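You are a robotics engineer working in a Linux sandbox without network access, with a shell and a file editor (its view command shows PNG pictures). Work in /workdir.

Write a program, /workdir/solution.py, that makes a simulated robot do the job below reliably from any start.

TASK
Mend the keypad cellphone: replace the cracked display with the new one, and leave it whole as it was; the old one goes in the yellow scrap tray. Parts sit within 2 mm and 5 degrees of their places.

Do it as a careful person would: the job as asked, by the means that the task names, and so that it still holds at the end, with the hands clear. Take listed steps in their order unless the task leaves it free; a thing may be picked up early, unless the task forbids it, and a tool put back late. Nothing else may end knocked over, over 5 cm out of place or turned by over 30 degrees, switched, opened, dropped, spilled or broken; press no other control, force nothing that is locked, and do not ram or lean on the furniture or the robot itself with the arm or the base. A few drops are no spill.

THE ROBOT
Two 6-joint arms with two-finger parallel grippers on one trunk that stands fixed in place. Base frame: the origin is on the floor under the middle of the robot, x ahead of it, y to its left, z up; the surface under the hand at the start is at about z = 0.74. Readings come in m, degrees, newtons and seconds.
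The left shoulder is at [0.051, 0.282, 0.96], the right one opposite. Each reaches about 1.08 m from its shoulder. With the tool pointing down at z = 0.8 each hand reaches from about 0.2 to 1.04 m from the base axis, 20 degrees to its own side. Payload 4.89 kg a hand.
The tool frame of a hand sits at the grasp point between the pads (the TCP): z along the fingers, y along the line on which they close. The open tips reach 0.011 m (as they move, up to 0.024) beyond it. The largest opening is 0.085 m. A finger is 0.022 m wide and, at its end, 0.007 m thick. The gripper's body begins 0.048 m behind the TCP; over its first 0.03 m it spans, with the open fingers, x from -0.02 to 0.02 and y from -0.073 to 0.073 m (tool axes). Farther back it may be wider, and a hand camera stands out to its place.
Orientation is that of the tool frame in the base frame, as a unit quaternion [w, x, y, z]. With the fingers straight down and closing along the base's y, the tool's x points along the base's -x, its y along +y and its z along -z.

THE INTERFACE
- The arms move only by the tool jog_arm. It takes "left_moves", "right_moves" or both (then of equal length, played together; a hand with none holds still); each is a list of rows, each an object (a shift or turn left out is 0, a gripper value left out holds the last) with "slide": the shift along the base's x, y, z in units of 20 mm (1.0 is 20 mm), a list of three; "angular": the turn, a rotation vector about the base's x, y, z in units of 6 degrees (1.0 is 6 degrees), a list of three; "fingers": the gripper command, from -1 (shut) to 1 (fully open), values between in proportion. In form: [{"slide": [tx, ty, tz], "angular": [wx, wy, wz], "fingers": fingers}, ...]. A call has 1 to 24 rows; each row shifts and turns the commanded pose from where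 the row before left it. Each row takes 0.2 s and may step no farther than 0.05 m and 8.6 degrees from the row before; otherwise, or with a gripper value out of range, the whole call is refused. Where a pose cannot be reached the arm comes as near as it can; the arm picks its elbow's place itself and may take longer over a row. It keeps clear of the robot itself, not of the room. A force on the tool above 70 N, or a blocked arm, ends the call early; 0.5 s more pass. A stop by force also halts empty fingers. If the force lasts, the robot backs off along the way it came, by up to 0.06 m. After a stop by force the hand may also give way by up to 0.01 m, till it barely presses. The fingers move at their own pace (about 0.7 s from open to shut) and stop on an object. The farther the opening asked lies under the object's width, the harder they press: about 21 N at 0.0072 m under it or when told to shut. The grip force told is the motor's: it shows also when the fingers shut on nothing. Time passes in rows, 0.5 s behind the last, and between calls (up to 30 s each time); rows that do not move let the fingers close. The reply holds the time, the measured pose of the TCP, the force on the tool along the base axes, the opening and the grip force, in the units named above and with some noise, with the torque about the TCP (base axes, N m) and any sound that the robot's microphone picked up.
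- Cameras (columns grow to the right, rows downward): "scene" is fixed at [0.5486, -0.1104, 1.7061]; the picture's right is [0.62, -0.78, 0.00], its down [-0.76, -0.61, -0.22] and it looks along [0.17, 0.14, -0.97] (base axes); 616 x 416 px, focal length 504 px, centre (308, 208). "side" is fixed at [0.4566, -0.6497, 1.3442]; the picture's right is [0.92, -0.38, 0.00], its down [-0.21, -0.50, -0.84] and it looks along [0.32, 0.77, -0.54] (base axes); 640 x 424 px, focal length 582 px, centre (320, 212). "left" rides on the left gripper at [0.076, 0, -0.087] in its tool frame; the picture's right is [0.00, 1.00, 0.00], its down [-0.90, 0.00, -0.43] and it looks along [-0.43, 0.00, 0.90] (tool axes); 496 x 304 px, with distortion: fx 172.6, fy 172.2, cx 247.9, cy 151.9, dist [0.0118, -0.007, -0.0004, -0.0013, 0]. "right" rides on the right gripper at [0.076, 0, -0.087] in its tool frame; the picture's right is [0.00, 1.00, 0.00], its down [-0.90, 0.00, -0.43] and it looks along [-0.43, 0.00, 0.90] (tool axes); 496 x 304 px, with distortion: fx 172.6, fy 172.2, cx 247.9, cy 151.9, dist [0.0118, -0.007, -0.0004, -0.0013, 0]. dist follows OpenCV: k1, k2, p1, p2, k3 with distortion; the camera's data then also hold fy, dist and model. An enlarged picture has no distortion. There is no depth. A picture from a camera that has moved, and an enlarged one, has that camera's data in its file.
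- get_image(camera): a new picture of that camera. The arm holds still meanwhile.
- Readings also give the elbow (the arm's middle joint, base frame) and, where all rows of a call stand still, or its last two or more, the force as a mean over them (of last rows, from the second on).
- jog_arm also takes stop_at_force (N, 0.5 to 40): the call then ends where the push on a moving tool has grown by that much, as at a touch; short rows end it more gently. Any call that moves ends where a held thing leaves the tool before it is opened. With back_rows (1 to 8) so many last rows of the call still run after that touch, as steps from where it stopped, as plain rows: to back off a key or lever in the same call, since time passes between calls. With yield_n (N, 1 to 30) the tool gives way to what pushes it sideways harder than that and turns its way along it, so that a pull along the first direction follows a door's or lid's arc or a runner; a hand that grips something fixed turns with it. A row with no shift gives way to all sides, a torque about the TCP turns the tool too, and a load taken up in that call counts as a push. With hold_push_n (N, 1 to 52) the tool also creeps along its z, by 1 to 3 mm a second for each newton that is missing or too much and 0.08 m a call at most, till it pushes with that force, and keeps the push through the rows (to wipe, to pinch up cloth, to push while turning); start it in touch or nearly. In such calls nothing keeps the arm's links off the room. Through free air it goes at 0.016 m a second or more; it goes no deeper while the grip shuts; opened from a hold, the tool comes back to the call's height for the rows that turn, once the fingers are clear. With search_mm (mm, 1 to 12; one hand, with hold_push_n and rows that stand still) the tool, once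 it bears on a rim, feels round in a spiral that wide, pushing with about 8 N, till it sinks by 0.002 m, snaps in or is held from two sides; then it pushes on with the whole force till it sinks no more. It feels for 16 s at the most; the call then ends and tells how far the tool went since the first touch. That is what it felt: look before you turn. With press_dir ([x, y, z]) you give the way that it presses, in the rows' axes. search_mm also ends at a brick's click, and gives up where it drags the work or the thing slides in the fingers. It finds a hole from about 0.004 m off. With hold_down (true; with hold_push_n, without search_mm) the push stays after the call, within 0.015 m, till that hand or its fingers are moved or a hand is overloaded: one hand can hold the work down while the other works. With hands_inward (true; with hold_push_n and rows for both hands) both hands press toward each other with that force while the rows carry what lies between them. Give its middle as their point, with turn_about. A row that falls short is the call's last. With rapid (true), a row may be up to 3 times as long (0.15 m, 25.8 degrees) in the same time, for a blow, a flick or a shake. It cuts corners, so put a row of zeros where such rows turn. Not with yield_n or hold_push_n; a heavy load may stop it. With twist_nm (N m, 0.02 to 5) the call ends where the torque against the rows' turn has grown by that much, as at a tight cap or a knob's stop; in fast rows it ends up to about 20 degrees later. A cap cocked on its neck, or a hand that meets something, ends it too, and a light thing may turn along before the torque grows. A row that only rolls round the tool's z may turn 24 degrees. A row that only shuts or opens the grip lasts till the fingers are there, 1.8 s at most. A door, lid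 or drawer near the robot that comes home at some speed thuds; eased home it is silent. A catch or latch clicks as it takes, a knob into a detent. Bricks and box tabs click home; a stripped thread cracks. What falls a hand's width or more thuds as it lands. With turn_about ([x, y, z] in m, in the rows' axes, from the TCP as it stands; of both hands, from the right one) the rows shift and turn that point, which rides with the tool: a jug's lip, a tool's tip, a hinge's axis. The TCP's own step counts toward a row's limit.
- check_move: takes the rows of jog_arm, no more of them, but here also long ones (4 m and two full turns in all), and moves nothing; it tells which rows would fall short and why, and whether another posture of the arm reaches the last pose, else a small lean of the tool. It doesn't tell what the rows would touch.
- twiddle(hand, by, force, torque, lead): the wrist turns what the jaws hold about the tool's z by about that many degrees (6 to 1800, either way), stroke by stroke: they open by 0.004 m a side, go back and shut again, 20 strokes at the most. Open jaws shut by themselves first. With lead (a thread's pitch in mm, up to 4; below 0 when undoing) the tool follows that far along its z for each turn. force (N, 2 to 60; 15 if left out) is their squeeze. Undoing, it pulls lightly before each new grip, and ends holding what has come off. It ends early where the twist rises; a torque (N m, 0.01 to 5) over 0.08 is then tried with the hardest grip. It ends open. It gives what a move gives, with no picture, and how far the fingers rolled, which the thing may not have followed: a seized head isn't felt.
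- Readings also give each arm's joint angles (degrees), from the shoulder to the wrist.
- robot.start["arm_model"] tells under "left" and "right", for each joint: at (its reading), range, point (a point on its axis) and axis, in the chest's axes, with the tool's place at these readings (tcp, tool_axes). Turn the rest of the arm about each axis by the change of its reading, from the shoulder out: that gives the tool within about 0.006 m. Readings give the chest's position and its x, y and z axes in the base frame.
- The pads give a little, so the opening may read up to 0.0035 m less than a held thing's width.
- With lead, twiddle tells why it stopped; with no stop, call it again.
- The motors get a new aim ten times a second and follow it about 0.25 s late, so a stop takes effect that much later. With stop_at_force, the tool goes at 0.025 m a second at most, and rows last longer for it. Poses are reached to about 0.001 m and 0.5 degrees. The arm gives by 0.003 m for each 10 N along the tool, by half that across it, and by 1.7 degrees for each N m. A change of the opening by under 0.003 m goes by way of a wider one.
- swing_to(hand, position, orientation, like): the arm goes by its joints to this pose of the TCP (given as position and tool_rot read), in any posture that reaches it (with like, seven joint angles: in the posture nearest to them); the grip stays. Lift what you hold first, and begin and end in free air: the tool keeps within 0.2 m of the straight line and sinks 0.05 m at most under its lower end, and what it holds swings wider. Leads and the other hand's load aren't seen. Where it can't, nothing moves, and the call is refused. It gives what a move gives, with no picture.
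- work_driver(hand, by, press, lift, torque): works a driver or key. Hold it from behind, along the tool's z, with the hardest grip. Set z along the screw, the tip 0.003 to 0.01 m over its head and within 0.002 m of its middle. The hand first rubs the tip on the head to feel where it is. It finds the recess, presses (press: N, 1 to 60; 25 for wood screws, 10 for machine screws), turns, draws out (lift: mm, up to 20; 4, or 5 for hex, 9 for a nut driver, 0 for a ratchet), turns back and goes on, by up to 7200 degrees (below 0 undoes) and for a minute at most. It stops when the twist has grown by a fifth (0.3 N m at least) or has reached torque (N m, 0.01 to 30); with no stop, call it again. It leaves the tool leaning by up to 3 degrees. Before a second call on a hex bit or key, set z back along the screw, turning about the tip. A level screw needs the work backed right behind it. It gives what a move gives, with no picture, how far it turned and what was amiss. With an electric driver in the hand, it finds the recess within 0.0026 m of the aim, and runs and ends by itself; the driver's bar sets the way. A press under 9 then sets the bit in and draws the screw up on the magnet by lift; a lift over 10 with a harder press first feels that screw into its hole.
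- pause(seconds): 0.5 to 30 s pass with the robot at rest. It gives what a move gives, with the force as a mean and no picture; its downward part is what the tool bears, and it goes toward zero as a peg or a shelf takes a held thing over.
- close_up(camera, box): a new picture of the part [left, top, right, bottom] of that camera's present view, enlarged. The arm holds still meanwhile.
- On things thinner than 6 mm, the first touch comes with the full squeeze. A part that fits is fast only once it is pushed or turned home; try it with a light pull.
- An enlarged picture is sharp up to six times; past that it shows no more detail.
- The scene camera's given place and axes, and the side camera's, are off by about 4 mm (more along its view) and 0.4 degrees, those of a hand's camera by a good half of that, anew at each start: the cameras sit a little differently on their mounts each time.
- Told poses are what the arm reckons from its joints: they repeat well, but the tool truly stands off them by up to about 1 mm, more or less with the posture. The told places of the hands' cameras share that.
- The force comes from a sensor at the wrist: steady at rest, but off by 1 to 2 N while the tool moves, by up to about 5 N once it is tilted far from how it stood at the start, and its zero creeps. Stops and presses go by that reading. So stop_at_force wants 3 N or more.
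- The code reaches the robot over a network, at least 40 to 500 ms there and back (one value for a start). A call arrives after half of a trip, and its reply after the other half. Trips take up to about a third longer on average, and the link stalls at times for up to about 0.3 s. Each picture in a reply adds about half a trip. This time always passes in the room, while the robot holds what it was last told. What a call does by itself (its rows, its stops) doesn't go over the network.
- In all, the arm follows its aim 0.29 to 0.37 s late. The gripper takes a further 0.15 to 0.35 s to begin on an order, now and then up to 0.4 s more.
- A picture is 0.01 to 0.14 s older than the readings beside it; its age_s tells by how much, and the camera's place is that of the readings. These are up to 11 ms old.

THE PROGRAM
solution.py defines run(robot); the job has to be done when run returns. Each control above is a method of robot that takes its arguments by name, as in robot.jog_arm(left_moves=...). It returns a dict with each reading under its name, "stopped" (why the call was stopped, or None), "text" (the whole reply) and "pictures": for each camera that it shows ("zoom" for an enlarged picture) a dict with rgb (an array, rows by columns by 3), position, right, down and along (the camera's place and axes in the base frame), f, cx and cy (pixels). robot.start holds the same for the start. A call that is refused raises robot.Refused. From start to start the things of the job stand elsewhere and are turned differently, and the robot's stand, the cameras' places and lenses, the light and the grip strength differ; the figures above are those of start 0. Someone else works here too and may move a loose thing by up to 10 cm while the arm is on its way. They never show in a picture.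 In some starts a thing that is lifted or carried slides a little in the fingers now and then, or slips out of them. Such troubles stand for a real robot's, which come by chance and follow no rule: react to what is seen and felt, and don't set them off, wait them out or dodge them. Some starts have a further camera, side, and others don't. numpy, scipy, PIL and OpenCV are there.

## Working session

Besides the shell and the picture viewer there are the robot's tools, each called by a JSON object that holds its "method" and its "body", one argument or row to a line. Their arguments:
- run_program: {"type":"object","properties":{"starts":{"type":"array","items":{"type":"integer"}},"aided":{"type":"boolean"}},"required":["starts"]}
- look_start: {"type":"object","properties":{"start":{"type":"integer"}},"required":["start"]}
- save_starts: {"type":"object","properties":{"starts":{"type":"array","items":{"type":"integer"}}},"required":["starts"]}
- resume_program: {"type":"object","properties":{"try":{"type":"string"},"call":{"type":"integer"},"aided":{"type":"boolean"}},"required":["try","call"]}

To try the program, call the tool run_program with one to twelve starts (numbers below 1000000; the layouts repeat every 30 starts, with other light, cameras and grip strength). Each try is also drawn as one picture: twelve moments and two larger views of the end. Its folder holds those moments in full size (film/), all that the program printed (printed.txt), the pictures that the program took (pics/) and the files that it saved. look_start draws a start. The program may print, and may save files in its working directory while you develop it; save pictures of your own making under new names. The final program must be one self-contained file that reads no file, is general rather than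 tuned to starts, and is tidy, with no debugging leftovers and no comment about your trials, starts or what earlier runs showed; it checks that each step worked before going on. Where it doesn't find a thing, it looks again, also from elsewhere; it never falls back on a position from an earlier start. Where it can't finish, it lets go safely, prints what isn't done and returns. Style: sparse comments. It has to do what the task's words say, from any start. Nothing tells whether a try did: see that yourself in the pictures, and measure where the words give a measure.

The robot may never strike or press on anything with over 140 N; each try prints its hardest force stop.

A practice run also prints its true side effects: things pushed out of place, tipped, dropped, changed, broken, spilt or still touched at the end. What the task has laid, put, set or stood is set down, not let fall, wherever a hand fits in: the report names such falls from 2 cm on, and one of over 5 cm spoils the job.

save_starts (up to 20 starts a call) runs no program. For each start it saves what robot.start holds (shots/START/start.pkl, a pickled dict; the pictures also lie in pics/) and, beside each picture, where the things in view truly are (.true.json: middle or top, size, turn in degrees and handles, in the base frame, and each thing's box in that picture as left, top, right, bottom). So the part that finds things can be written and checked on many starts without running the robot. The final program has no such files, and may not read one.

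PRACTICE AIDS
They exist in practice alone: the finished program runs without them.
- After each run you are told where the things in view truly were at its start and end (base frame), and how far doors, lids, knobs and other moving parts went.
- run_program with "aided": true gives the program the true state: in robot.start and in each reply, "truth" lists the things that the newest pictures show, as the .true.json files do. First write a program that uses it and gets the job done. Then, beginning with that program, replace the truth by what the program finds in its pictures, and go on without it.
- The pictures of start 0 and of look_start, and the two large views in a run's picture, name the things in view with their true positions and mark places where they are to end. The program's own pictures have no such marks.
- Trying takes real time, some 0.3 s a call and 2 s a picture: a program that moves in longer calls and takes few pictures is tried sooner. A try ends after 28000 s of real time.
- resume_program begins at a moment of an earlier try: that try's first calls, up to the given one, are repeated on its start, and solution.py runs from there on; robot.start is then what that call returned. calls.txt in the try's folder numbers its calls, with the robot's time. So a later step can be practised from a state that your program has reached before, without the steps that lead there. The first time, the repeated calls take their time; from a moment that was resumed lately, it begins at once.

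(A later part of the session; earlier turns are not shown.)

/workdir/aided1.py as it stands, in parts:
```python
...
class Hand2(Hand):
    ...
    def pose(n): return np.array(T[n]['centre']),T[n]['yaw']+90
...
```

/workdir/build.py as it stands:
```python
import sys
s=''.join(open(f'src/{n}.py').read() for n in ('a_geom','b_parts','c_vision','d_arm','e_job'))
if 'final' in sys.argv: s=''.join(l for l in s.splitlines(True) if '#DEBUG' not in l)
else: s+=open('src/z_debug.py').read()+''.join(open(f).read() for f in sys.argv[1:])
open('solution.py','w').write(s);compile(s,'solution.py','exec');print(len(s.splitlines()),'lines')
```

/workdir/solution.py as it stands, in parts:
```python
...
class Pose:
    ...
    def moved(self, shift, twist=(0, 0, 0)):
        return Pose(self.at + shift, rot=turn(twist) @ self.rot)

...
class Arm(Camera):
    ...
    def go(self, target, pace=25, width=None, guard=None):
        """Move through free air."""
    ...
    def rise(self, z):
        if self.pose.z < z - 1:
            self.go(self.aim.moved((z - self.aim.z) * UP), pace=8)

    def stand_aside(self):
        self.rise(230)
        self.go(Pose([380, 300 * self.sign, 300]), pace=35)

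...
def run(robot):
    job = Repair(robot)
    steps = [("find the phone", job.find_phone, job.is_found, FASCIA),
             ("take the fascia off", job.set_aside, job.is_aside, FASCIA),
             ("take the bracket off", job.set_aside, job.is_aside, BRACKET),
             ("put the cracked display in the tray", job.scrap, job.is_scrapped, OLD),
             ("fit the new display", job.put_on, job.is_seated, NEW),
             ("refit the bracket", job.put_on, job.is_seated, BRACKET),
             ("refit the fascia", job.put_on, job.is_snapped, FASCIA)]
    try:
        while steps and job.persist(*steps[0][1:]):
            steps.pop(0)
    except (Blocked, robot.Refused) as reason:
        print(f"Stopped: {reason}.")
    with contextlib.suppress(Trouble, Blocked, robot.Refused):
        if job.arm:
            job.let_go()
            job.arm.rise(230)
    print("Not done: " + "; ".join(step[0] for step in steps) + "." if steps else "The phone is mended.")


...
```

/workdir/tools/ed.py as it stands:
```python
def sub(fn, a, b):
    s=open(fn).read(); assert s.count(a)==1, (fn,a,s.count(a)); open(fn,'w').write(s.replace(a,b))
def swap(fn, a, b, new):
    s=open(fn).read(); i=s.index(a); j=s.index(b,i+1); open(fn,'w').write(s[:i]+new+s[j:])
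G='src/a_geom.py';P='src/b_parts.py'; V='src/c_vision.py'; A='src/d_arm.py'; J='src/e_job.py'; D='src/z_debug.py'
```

```bash
cd /workdir && awk '$1>=322 && $1<=380' runs/029_start25/log.txt | cut -c1-290 | head -130
```

```text
 322      . r 463.1 [796.2 126.  803.2] [-2.41 -0.23 -0.11] f [0.0, 0.4, -0.1] w 0.0354 20.3
 322   TRUE new display [0.796, 0.125, 0.782] 0.0 0
 323      . r 464.4 [796.5 115.2 803. ] [-2.41  0.   -3.21] f [0.2, 0.2, 0.4] w 0.0354 19.8
 323   TRUE new display [0.796, 0.114, 0.782] -3.0 0
 323   DROP new display <[41.65 39.18  1.96] r[ 0.09  0.09 -3.32]>
 324      . r 466.0 [796.6 115.2 803.2] [-2.41  0.   -3.21] f [0.9, 0.1, 0.3] w 0.0551 0.1
 324   TRUE new display [0.796, 0.121, 0.759] -3.0 0
 325      . r 467.6 [796.6 115.2 803.2] [-2.41  0.   -3.21] f [0.7, -0.1, 0.3] w 0.0411 0.1
 325  PRINT Trouble: the new display is not in the fingers.
 325  let_go
 326      . r 469.2 [796.7 115.4 820.9] [-2.41  0.   -3.21] f [0.1, 0.4, 0.1] w 0.0411 0.0
 326  is_seated new display
 326   locate new display 3
 328       . r 471.3 [796.3 114.1 818.1] [-0.11  0.11 -3.32] f [0.3, 0.6, -0.1] w 0.0847 0.1
 329    view 64 new display OK support 1.00 <[796.27 120.73  15.1 ] r[-0.02  0.28 -2.9 ]>
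 331       . r 474.7 [795.8 113.  897.2] [ 0.11 -0.34 -3.21] f [0.4, 0.5, -0.3] w 0.0847 0.0 right hand out of reach, approached as far as the arm can: row 11 (row 11: joint 3 at its end (1 is at the shoulder); short by 0.009 m and 0.0 degrees
 332       . r 476.1 [793.7 111.8 912.1] [ 0.23 -0.46 -3.21] f [0.6, 0.1, 0.2] w 0.0847 0.2 right hand out of reach, approached as far as the arm can: row 3 (row 3: joint 3 at its end (1 is at the shoulder); short by 0.009 m and 0.0 degrees)
 332  PRINT Trouble: the hand fell short of its place.
 332  let_go
 332  put_on new display
 332   choose_grasp new display <[796.27 120.73  15.1 ] r[-0.02  0.28 -2.9 ]>
 332   choose_grasp -> (<[ 0.   0.  -3.7] r[ 0.  0. 90.]>, 47)
 332   set_aside new display
 333    free_spot new display
 335        . r 477.8 [799.8  74.7 905.9] [ 0.23 -0.34  0.  ] f [0.0, -0.1, 0.4] w 0.0847 0.1
 339    free_spot -> <[849.44 -62.82   4.  ] r[0.   0.   0.09]>
 339    pick new display <[849.44 -62.82   4.  ] r[0.   0.   0.09]>
 341     locate new display 0.5
 343         . r 480.7 [795.6 120.8 817.9] [ 0.11 -0.23 -2.64] f [0.4, 0.1, -0.4] w 0.0847 0.1
 344      view 65 new display OK support 1.00 <[796.34 120.85  15.13] r[-0.    0.3  -2.89]>
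 344     locate -> <[796.34 120.85  15.13] r[-0.    0.3  -2.89]>
 344     choose_grasp new display <[796.34 120.85  15.13] r[-0.    0.3  -2.89]>
 344     choose_grasp -> (<[ 0.   0.  -3.7] r[ 0.  0. 90.]>, 47)
 345        . r 484.3 [796.1 120.2 813.7] [ 0.38 -0.13 87.08] f [-0.2, 0.2, 0.3] w 0.0527 0.0
 346        . r 487.0 [796.1 120.5 785.1] [ 0.38 -0.13 87.  ] f [0.7, 0.4, 0.2] w 0.0527 0.1
 347     view 66 new display OK support 0.79 <[796.28 121.24  15.21] r[-0.22  0.07 -2.79]>
 347     settle <[796.27 121.22  39.01] r[ 0.    0.   87.21]> (np.float64(0.30047512667297926), np.float64(0.6805096025430979), 1, 1, 1, 0.3)
 348         . r 488.9 [796.5 121.1 785.2] [ 0.38 -0.13 87.  ] f [0.6, 0.2, 0.5] w 0.0527 0.1
 349        . r 491.7 [796.2 121.  779.1] [ 0.25  0.25 87.41] f [0.2, 0.1, 0.8] w 0.0527 0.0
 350        . r 493.7 [796.2 120.9 779.3] [-0.13  0.13 87.25] f [1.8, 0.5, 0.0] w 0.0469 21.3
 350     TRUE new display [0.796, 0.121, 0.759] -3.0 1
 351        . r 497.0 [795.7 131.6 779.2] [-0.13  0.13 87.41] f [0.5, -0.1, 0.1] w 0.0469 20.7
 351     TRUE new display [0.796, 0.131, 0.759] -3.0 1
 352        . r 499.4 [796.2 131.6 786.1] [-0.13  0.13 87.41] f [0.8, 0.3, -0.3] w 0.0469 20.5
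 352     TRUE new display [0.796, 0.131, 0.766] -3.0 1
 353        . r 501.1 [796.2 130.9 802.5] [-0.13  0.13 87.32] f [0.4, 0.2, -0.2] w 0.0367 0.2 stopped in row 4 (right hand): the held thing left the tool; the commanded pose is now the measured one
 353     TRUE new display [0.791, 0.131, 0.756] -3.0 27
 354        . r 502.9 [796.2 130.9 802.6] [-0.13  0.13 87.32] f [0.3, 0.4, -0.8] w 0.0527 0.0
 354  PRINT Trouble: the new display is not in the fingers.
 354  let_go
 355      . r 504.3 [796.5 131.1 818.2] [-0.13  0.13 87.32] f [0.0, 0.6, 0.4] w 0.0527 0.1
 355  is_seated new display
 355   locate new display 3
 357       . r 506.3 [794.2 129.7 849.3] [-0.13 -0.38 87.24] f [0.4, 0.4, 0.1] w 0.0527 0.2 right hand out of reach, approached as far as the arm can: row 5 (row 5: joint 3 at its end (1 is at the shoulder); short by 0.009 m and 0.0 degrees)
 358       . r 507.7 [793.3 128.3 864.6] [-0.25 -0.51 87.24] f [0.2, 0.3, -0.1] w 0.0527 0.1 right hand out of reach, approached as far as the arm can: row 3 (row 3: joint 3 at its end (1 is at the shoulder); short by 0.008 m and 0.0 degrees)
 358  PRINT Trouble: the hand fell short of its place.
 358  let_go
 358  put_on new display
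 358   choose_grasp new display <[796.28 131.24  20.  ] r[ 0.    0.   -2.71]>
 358   choose_grasp -> (<[ 0.   0.  -3.7] r[ 0.  0. 90.]>, 47)
 358   set_aside new display
 360       . r 509.2 [791.9 127.8 880.3] [-0.25 -0.89 87.32] f [0.4, 0.3, -0.3] w 0.0527 0.0 right hand out of reach, approached as far as the arm can: row 3 (row 3: joint 3 at its end (1 is at the shoulder); short by 0.008 m and 0.0 degrees)
 361       . r 510.7 [791.  126.6 896. ] [-0.38 -1.27 87.32] f [0.6, 0.3, 0.1] w 0.0527 0.1 right hand out of reach, approached as far as the arm can: row 3 (row 3: joint 3 at its end (1 is at the shoulder); short by 0.009 m and 0.0 degrees)
 361  PRINT Trouble: the hand fell short of its place.
 361  let_go
 361  is_seated new display
 361   locate new display 3
 363       . r 512.2 [789.1 125.5 912. ] [-0.38 -1.64 87.24] f [0.5, 0.1, -0.1] w 0.0527 0.1 right hand out of reach, approached as far as the arm can: row 3 (row 3: joint 3 at its end (1 is at the shoulder); short by 0.009 m and 0.0 degrees)
 364       . r 513.5 [788.5 124.7 920.6] [-0.51 -1.9  87.24] f [0.1, 0.0, -0.5] w 0.0527 0.1 right hand out of reach, approached as far as the arm can: row 2 (row 2: joint 3 at its end (1 is at the shoulder); short by 0.007 m and 0.0 degrees)
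 364  PRINT Trouble: the hand fell short of its place.
 364  let_go
 364  put_on new display
 364   choose_grasp new display <[796.28 131.24  20.  ] r[ 0.    0.   -2.71]>
 364   choose_grasp -> (<[ 0.   0.  -3.7] r[ 0.  0. 90.]>, 47)
 364   set_aside new display
 366       . r 515.0 [786.8 123.1 935.6] [-0.13 -2.28 87.23] f [-0.1, -0.1, 0.0] w 0.0527 0.0 right hand out of reach, approached as far as the arm can: row 3 (row 3: joint 3 at its end (1 is at the shoulder); short by 0.009 m and 0.0 degrees)
 367       . r 516.2 [785.7 123.3 942. ] [-0.63 -2.53 87.23] f [0.5, 0.1, -0.2] w 0.0527 0.1 right hand out of reach, approached as far as the arm can: row 2 (row 2: joint 3 at its end (1 is at the shoulder); short by 0.007 m and 0.0 degrees)
 367  PRINT Trouble: the hand fell short of its place.
 367  let_go
 367  is_seated new display
 367   locate new display 3
 369       . r 517.8 [784.1 121.8 954.7] [-0.63 -2.78 87.31] f [0.3, -0.3, 0.2] w 0.0527 0.1 right hand out of reach, approached as far as the arm can: row 3 (row 3: joint 3 at its end (1 is at the shoulder); short by 0.008 m and 0.0 degrees)
 370       . r 519.0 [783.5 120.4 961.2] [-0.63 -2.91 87.23] f [0.6, -0.1, -0.4] w 0.0527 0.1 right hand out of reach, approached as far as the arm can: row 2 (row 2: joint 3 at its end (1 is at the shoulder); short by 0.008 m and 0.0 degrees)
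 370  PRINT Trouble: the hand fell short of its place.
 370  let_go
 370  put_on new display
 370   choose_grasp new display <[796.28 131.24  20.  ] r[ 0.    0.   -2.71]>
 370   choose_grasp -> (<[ 0.   0.  -3.7] r[ 0.  0. 90.]>, 47)
 370   set_aside new display
 372       . r 520.7 [781.2 119.4 975.1] [-0.51 -3.54 87.22] f [-0.1, 0.3, -0.4] w 0.0527 0.0
 373       . r 521.8 [781.2 119.5 975. ] [-0.51 -3.54 87.3 ] f [0.1, 0.2, -0.3] w 0.0527 0.1 right hand out of reach, approached as far as the arm can: row 1 (row 1: joint 3 at its end (1 is at the shoulder); short by 0.005 m and 1.0 degrees)
 373  PRINT Trouble: the hand fell short of its place.
 373  let_go
 373  is_seated new display
 373   locate new display 3
 375       . r 523.1 [781.  119.5 976. ] [-0.51 -3.54 87.3 ] f [0.4, -0.4, -0.1] w 0.0527 0.0
 376       . r 527.7 [ 379.4 -299.6 1045.3] [-0.34  0.    0.  ] f [0.9, 0.0, -0.4] w 0.0527 0.1
 376    prepare_arm
 377        . l 531.5 [755.7  74.3 905.5] [-0.11  0.    0.23] f [-0.1, -0.1, -0.1] w 0.0853 0.1
 377     locate phone 5
 379         . l 533.5 [797.2  74.9 818.1] [-0.11  0.    0.23] f [0.1, -0.1, 0.2] w 0.0853 0.0
 379      TRUE new display [0.797, 0.139, 0.754] 0.0 21
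 380      TRUE new display [0.814, 0.154, 0.748] 1.0 0
 380      view 67 phone OK support 1.00 <[755.04  74.69  35.88] r[0.04 0.08 0.3 ]>
 380     locate -> <[755.04  74.69  35.88] r[0.04 0.08 0.3 ]>
```

```bash
cd /workdir && grep -n -E "DROP|left the tool|PRINT|choose_grasp ->" runs/029_start25/log.txt | cut -c1-220
```

```text
46:  38    choose_grasp -> (<[ 0.   0.  -6.5] r[0. 0. 0.]>, 50)
67:  49   DROP fascia <[ -0.13 -29.64  14.96] r[-0.08 -0.09  4.  ]>
71:  51  PRINT Trouble: the fascia is not in the fingers.
96:  74    choose_grasp -> (<[ 0.   0.  -6.5] r[0. 0. 0.]>, 50)
150: 106    choose_grasp -> (<[ 0.   0.  -4.6] r[0. 0. 0.]>, 43)
170: 117   DROP bracket <[ 53.61 -76.76   4.94] r[-0.04  0.09  6.19]>
174: 119  PRINT Trouble: the bracket is not in the fingers.
204: 141    choose_grasp -> (<[ 0.  0. -4.] r[0. 0. 0.]>, 35)
221: 150   DROP cracked display <[ 22.53 -70.25   2.77] r[ 0.31 -0.3  -5.68]>
225: 152  PRINT Trouble: the cracked display is not in the fingers.
251: 171    choose_grasp -> (<[ 0.  0. -4.] r[ 0.  0. 90.]>, 47)
268: 179   PRINT misplaced scrap tray <[ 737.72 -171.61   20.62] r[-0.19  1.33  0.28]>
282: 191       . l 247.0 [750.1 -85.1 802.7] [ 0.6  -0.6  58.92] f [0.2, -0.7, -0.7] w 0.0371 0.1 stopped in row 6 (left hand): the held thing left the tool; the commanded pose is now the measured one
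286: 192  PRINT Trouble: the cracked display is not in the fingers.
317: 215    choose_grasp -> (<[ 0.  0. -4.] r[ 0.  0. 90.]>, 47)
334: 226       . l 302.2 [750.5 -97.1 806. ] [-8.52  6.07 35.83] f [-1.0, -0.8, -0.2] w 0.0371 0.1 stopped in row 7 (left hand): the held thing left the tool; the commanded pose is now the measured one
338: 227  PRINT Trouble: the cracked display is not in the fingers.
396: 276    choose_grasp -> (<[ 0.  0. -4.] r[0. 0. 0.]>, 35)
414: 286       . r 405.4 [ 755.1 -126.2  804.5] [ 3.79  0.69 -7.23] f [0.0, 0.4, -0.1] w 0.0248 0.0 stopped in row 9 (right hand): the held thing left the tool; the commanded pose is now the measured one
417: 287  PRINT Trouble: the cracked display is not in the fingers.
443: 305   choose_grasp -> (<[ 0.   0.  -3.7] r[0. 0. 0.]>, 35)
450: 310    choose_grasp -> (<[ 0.   0.  -3.7] r[0. 0. 0.]>, 35)
473: 323   DROP new display <[41.65 39.18  1.96] r[ 0.09  0.09 -3.32]>
477: 325  PRINT Trouble: the new display is not in the fingers.
486: 332  PRINT Trouble: the hand fell short of its place.
490: 332   choose_grasp -> (<[ 0.   0.  -3.7] r[ 0.  0. 90.]>, 47)
501: 344     choose_grasp -> (<[ 0.   0.  -3.7] r[ 0.  0. 90.]>, 47)
514: 353        . r 501.1 [796.2 130.9 802.5] [-0.13  0.13 87.32] f [0.4, 0.2, -0.2] w 0.0367 0.2 stopped in row 4 (right hand): the held thing left the tool; the commanded pose is now the measured one
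517: 354  PRINT Trouble: the new display is not in the fingers.
524: 358  PRINT Trouble: the hand fell short of its place.
528: 358   choose_grasp -> (<[ 0.   0.  -3.7] r[ 0.  0. 90.]>, 47)
532: 361  PRINT Trouble: the hand fell short of its place.
538: 364  PRINT Trouble: the hand fell short of its place.
542: 364   choose_grasp -> (<[ 0.   0.  -3.7] r[ 0.  0. 90.]>, 47)
546: 367  PRINT Trouble: the hand fell short of its place.
552: 370  PRINT Trouble: the hand fell short of its place.
556: 370   choose_grasp -> (<[ 0.   0.  -3.7] r[ 0.  0. 90.]>, 47)
560: 373  PRINT Trouble: the hand fell short of its place.
588: 389   choose_grasp -> (<[ 0.   0.  -3.7] r[0. 0. 0.]>, 35)
595: 394    choose_grasp -> (<[ 0.   0.  -3.7] r[0. 0. 0.]>, 35)
603: 399  PRINT Trouble: the fingers don't get down beside the new display.
616: 403   choose_grasp -> (<[ 0.   0.  -3.7] r[ -0.  -0. -90.]>, 47)
627: 413     choose_grasp -> (<[ 0.   0.  -3.7] r[ -0.  -0. -90.]>, 47)
631: 416  PRINT Trouble: the new display is no longer seen where it was.
643: 420   choose_grasp -> (<[ 0.   0.  -3.7] r[ -0.  -0. -90.]>, 47)
654: 430     choose_grasp -> (<[ 0.   0.  -3.7] r[ -0.  -0. -90.]>, 47)
713: 451    choose_grasp -> (<[ 0.   0.  -3.7] r[0. 0. 0.]>, 35)
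766: 475   choose_grasp -> (<[ 0.   0.  -4.6] r[ -0.  -0. -90.]>, 55)
777: 485     choose_grasp -> (<[ 0.   0.  -4.6] r[ -0.  -0. -90.]>, 55)
785: 491  PRINT Trouble: the fingers don't get down beside the bracket.
797: 495   choose_grasp -> (<[  0.  -18.5  -4.6] r[0. 0. 0.]>, 6)
808: 505     choose_grasp -> (<[  0.  -18.5  -4.6] r[0. 0. 0.]>, 6)
826: 514    DROP bracket <[ 43.45 101.64   4.96] r[-0.24 -0.08  2.63]>
830: 516  PRINT Trouble: the bracket is not in the fingers.
844: 523   choose_grasp -> (<[ 0.   0.  -4.6] r[0. 0. 0.]>, 43)
852: 530    choose_grasp -> (<[ 0.   0.  -4.6] r[0. 0. 0.]>, 43)
869: 540       . l 741.8 [796.7 134.9 805.9] [ 1.95 -1.37  0.34] f [0.1, -0.3, -0.3] w 0.0333 0.1 stopped in row 5 (left hand): the held thing left the tool; the commanded pose is now the measured one
872: 541  PRINT Trouble: the bracket is not in the fingers.
890: 552   choose_grasp -> (<[ 0.   0.  -4.6] r[0. 0. 0.]>, 43)
897: 557    choose_grasp -> (<[ 0.   0.  -4.6] r[0. 0. 0.]>, 43)
905: 562  PRINT Trouble: the fingers don't get down beside the bracket.
918: 566   choose_grasp -> (<[ 0.   0.  -4.6] r[ -0.  -0. -90.]>, 55)
929: 576     choose_grasp -> (<[ 0.   0.  -4.6] r[ -0.  -0. -90.]>, 55)
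967: 596    choose_grasp -> (<[ 0.   0.  -4.6] r[0. 0. 0.]>, 43)
1018: 621   choose_grasp -> (<[ 0.   0.  -6.5] r[0. 0. 0.]>, 50)
1025: 626    choose_grasp -> (<[ 0.   0.  -6.5] r[0. 0. 0.]>, 50)
1042: 635   DROP fascia <[ 17.7  -67.29  11.51] r[-0.26  0.    5.59]>
1046: 637  PRINT Trouble: the fascia is not in the fingers.
1060: 644   choose_grasp -> (<[ 0.   0.  -6.5] r[0. 0. 0.]>, 50)
1067: 650    choose_grasp -> (<[ 0.   0.  -6.5] r[0. 0. 0.]>, 50)
1083: 658   PRINT misplaced phone <[718.45 103.76  35.87] r[-0.01  0.11  0.27]>
1141: 689  PRINT The phone is mended.
```

```bash
cd /workdir && awk '($1>=180 && $1<=193) || ($1>=214 && $1<=228) || ($1>=276 && $1<=288)' runs/029_start25/log.txt | cut -c1-200 | head -130
```

```text
 181       . l 234.5 [778.8  10.8 806.2] [-8.78  6.61 89.03] f [-0.7, -0.7, -0.5] w 0.0473 19.5
 181    TRUE cracked display [0.779, 0.007, 0.786] 0.0 11
 182       . l 238.8 [ 737.3 -172.   802.7] [ 0.34 -0.57  0.46] f [0.3, 0.0, -0.9] w 0.0473 20.3
 182    TRUE cracked display [0.738, -0.172, 0.782] -89.0 0
 183    TRUE cracked display [0.737, -0.172, 0.782] -89.0 0
 183    view 33 scrap tray NO support 0.30 <[ 746.33 -115.13   21.51] r[ 1.7  12.95 87.29]>
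 183    scan scrap tray
 186        . l 242.8 [748.1 -61.9 802.9] [ 0.76 -0.76 89.35] f [-0.2, -0.1, -0.5] w 0.0473 19.4
 186     TRUE cracked display [0.748, -0.062, 0.782] 0.0 0
 188     view 34 scrap tray NO support 0.51 <[ 755.65 -127.7    21.2 ] r[0.2  0.07 0.34]>
 189     view 35 scrap tray OK support 0.66 <[ 755.19 -128.31   22.45] r[0.48 0.41 0.49]>
 189    scan -> <[ 755.19 -128.31   22.45] r[0.48 0.41 0.49]>
 191       . l 247.0 [750.1 -85.1 802.7] [ 0.6  -0.6  58.92] f [0.2, -0.7, -0.7] w 0.0371 0.1 stopped in row 6 (left hand): the held thing left the tool; the commanded pose is now the measured one
 191    TRUE cracked display [0.742, -0.071, 0.765] -20.0 21
 192       . l 248.6 [750.2 -84.7 803. ] [ 0.6  -0.6  59.08] f [0.1, -0.5, -0.3] w 0.053 0.1
 192    TRUE cracked display [0.742, -0.07, 0.764] -18.0 20
 192  PRINT Trouble: the cracked display is not in the fingers.
 192  let_go
 193      . l 250.3 [750.2 -84.8 819.8] [ 0.6  -0.6  59.08] f [0.1, -0.2, -0.8] w 0.053 0.0
 193  is_scrapped cracked display
 193   locate cracked display 3
 214        . l 282.4 [742.5 -68.4 818.6] [  0.    -0.11 -16.1 ] f [0.0, -0.6, -0.4] w 0.0853 0.0
 215     view 42 cracked display OK support 0.86 <[742.36 -69.1   20.82] r[-20.26  -2.91 -16.82]>
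 215    locate -> <[742.36 -69.1   20.82] r[-20.26  -2.91 -16.82]>
 215    choose_grasp cracked display <[742.36 -69.1   20.82] r[-20.26  -2.91 -16.82]>
 215    choose_grasp -> (<[ 0.  0. -4.] r[ 0.  0. 90.]>, 47)
 216       . l 286.0 [742.3 -45.8 830.4] [-17.39  13.44  72.14] f [-1.5, -1.2, -0.2] w 0.053 0.0
 217       . l 289.2 [742.7 -60.8 790.1] [-17.38  13.31  71.99] f [-1.3, -1.0, 0.6] w 0.053 0.0
 218    view 43 cracked display OK support 0.93 <[742.39 -68.9   20.59] r[-19.9   -3.   -16.71]>
 218    settle <[742.38 -60.74  42.95] r[-17.27  12.75  72.32]> (np.float64(0.3404283205622842), np.float64(0.5837698778851631), 1, 1, 1, 0.3)
 219        . l 291.1 [742.7 -61.1 789.3] [-17.27  12.83  72.53] f [-1.3, -1.0, 0.6] w 0.053 0.0
 220       . l 294.1 [742.5 -62.7 783.5] [-17.27  12.83  72.53] f [-1.8, -0.8, 0.2] w 0.053 0.1
 221       . l 295.8 [742.5 -62.7 783.7] [-17.39  12.83  72.52] f [-1.7, -0.7, 0.5] w 0.0473 19.6
 222       . l 298.2 [742.3 -62.8 790.2] [-17.27  12.83  72.53] f [-1.4, -0.8, -0.2] w 0.0473 20.1
 222    TRUE cracked display [0.742, -0.07, 0.771] -18.0 20
 223       . l 299.8 [742.3 -62.7 809. ] [-17.27  12.83  72.53] f [-1.4, -1.3, -0.5] w 0.0473 20.4
 223    TRUE cracked display [0.742, -0.07, 0.789] -18.0 20
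 223    check_grip
 224     view 44 cracked display OK support 0.91 <[742.3  -69.    45.48] r[-19.93  -3.02 -16.71]>
 224    grip <[ -0.04  -0.   -18.23] r[ -0.02  -0.04 -90.21]>
 224   grip <[ -0.04  -0.   -18.23] r[ -0.02  -0.04 -90.21]>
 224   locate scrap tray 2
 226       . l 302.2 [750.5 -97.1 806. ] [-8.52  6.07 35.83] f [-1.0, -0.8, -0.2] w 0.0371 0.1 stopped in row 7 (left hand): the held thing left the tool; the commanded pose is now the measured one
 226    TRUE cracked display [0.743, -0.103, 0.763] -54.0 24
 227       . l 303.8 [750.7 -96.  805.8] [-8.63  6.06 36.15] f [-1.0, -0.9, 0.2] w 0.053 0.0
 227    TRUE cracked display [0.742, -0.107, 0.763] -54.0 23
 227  PRINT Trouble: the cracked display is not in the fingers.
 227  let_go
 228      . l 305.4 [750.6 -95.8 828.7] [-8.63  6.06 36.15] f [-0.5, -0.9, -0.4] w 0.053 0.0
 228   TRUE cracked display [0.742, -0.108, 0.762] -54.0 22
 276     view 52 cracked display OK support 0.87 <[ 742.45 -110.28   18.04] r[ 19.8   10.1  -52.03]>
 276    locate -> <[ 742.45 -110.28   18.04] r[ 19.8   10.1  -52.03]>
 276    choose_grasp cracked display <[ 742.45 -110.28   18.04] r[ 19.8   10.1  -52.03]>
 276    choose_grasp -> (<[ 0.  0. -4.] r[0. 0. 0.]>, 35)
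 277       . r 390.0 [ 743.1 -136.7  831.7] [ 19.58  10.03 -51.94] f [-0.5, 0.4, 1.2] w 0.0408 0.1
 278       . r 393.4 [ 742.4 -119.3  788.1] [ 19.58  10.15 -51.93] f [0.1, -0.1, 1.7] w 0.0408 0.0
 279    view 53 cracked display OK support 0.92 <[ 742.38 -110.14   17.87] r[ 19.84  10.01 -51.97]>
 279    settle <[ 742.46 -119.41   41.45] r[ 19.84  10.01 -51.97]> (np.float64(0.4043704929152585), np.float64(0.4572597866065501), 1, 1, 1, 0.3)
 280       . r 396.8 [ 742.4 -117.5  781.6] [ 19.58  10.15 -51.93] f [-0.8, -0.2, 1.3] w 0.0408 0.1
 281       . r 398.4 [ 742.4 -117.5  781.7] [ 19.58  10.15 -51.93] f [-0.3, -0.5, 1.7] w 0.0354 21.6
 281    TRUE cracked display [0.742, -0.11, 0.762] -54.0 21
 282       . r 400.8 [ 742.3 -117.4  788.4] [ 19.58  10.15 -51.93] f [-0.5, 0.4, 1.4] w 0.0354 20.8
 282    TRUE cracked display [0.742, -0.11, 0.769] -54.0 21
 283       . r 402.6 [ 742.1 -117.   812.2] [ 19.58  10.15 -51.93] f [-0.3, -0.1, 0.6] w 0.0354 20.6
 283    TRUE cracked display [0.742, -0.109, 0.792] -54.0 21
 283    check_grip
 284     TRUE cracked display [0.742, -0.109, 0.793] -54.0 21
 284     view 54 cracked display OK support 0.80 <[ 742.05 -110.29   48.35] r[ 18.86  11.45 -51.42]>
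 284    grip <[  0.16  -0.02 -18.84] r[-1.22  0.88  0.23]>
 284   grip <[  0.16  -0.02 -18.84] r[-1.22  0.88  0.23]>
 284   locate scrap tray 2
 286       . r 405.4 [ 755.1 -126.2  804.5] [ 3.79  0.69 -7.23] f [0.0, 0.4, -0.1] w 0.0248 0.0 stopped in row 9 (right hand): the held thing left the tool; the commanded pose is now the measured one
 286    TRUE cracked display [0.754, -0.118, 0.752] -14.0 0
 287       . r 407.0 [ 755.2 -126.6  804.6] [ 4.02  0.8  -7.46] f [-0.1, -0.1, 0.0] w 0.0408 0.0
 287  PRINT Trouble: the cracked display is not in the fingers.
 287  let_go
 288      . r 408.6 [ 755.2 -126.6  822.3] [ 4.02  0.8  -7.46] f [0.1, 0.8, 0.6] w 0.0408 0.0
 288  is_scrapped cracked display
 288   locate cracked display 3
```

```bash
cd /workdir && cat > tools/e41.py <<'EOF'
from ed import *
sub(A, '''        self.rise(230)
        self.go(Pose([380''', '''        if self.pose.z < 230:
            self.go(self.aim.moved([-60, 30 * self.sign, 230 - self.aim.z]), pace=10)
        self.go(Pose([380''')
sub(J, '''            job.arm.rise(230)
''', '''            job.arm.stand_aside()
''')
EOF
python3 tools/e41.py && python3 build.py final && grep -n -i -E "debug|log\(|truth|pickle|open\(" solution.py; python3 -m pyflakes solution.py 2>&1 | head; awk 'length>130' solution.py | wc -l
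```

```text
903 lines
289:        slope = np.hypot(*np.gradient(cv2.GaussianBlur(np.log(rgb.sum(axis=2)), (0, 0), 0.6)))
python3.13: No module named pyflakes
0
```

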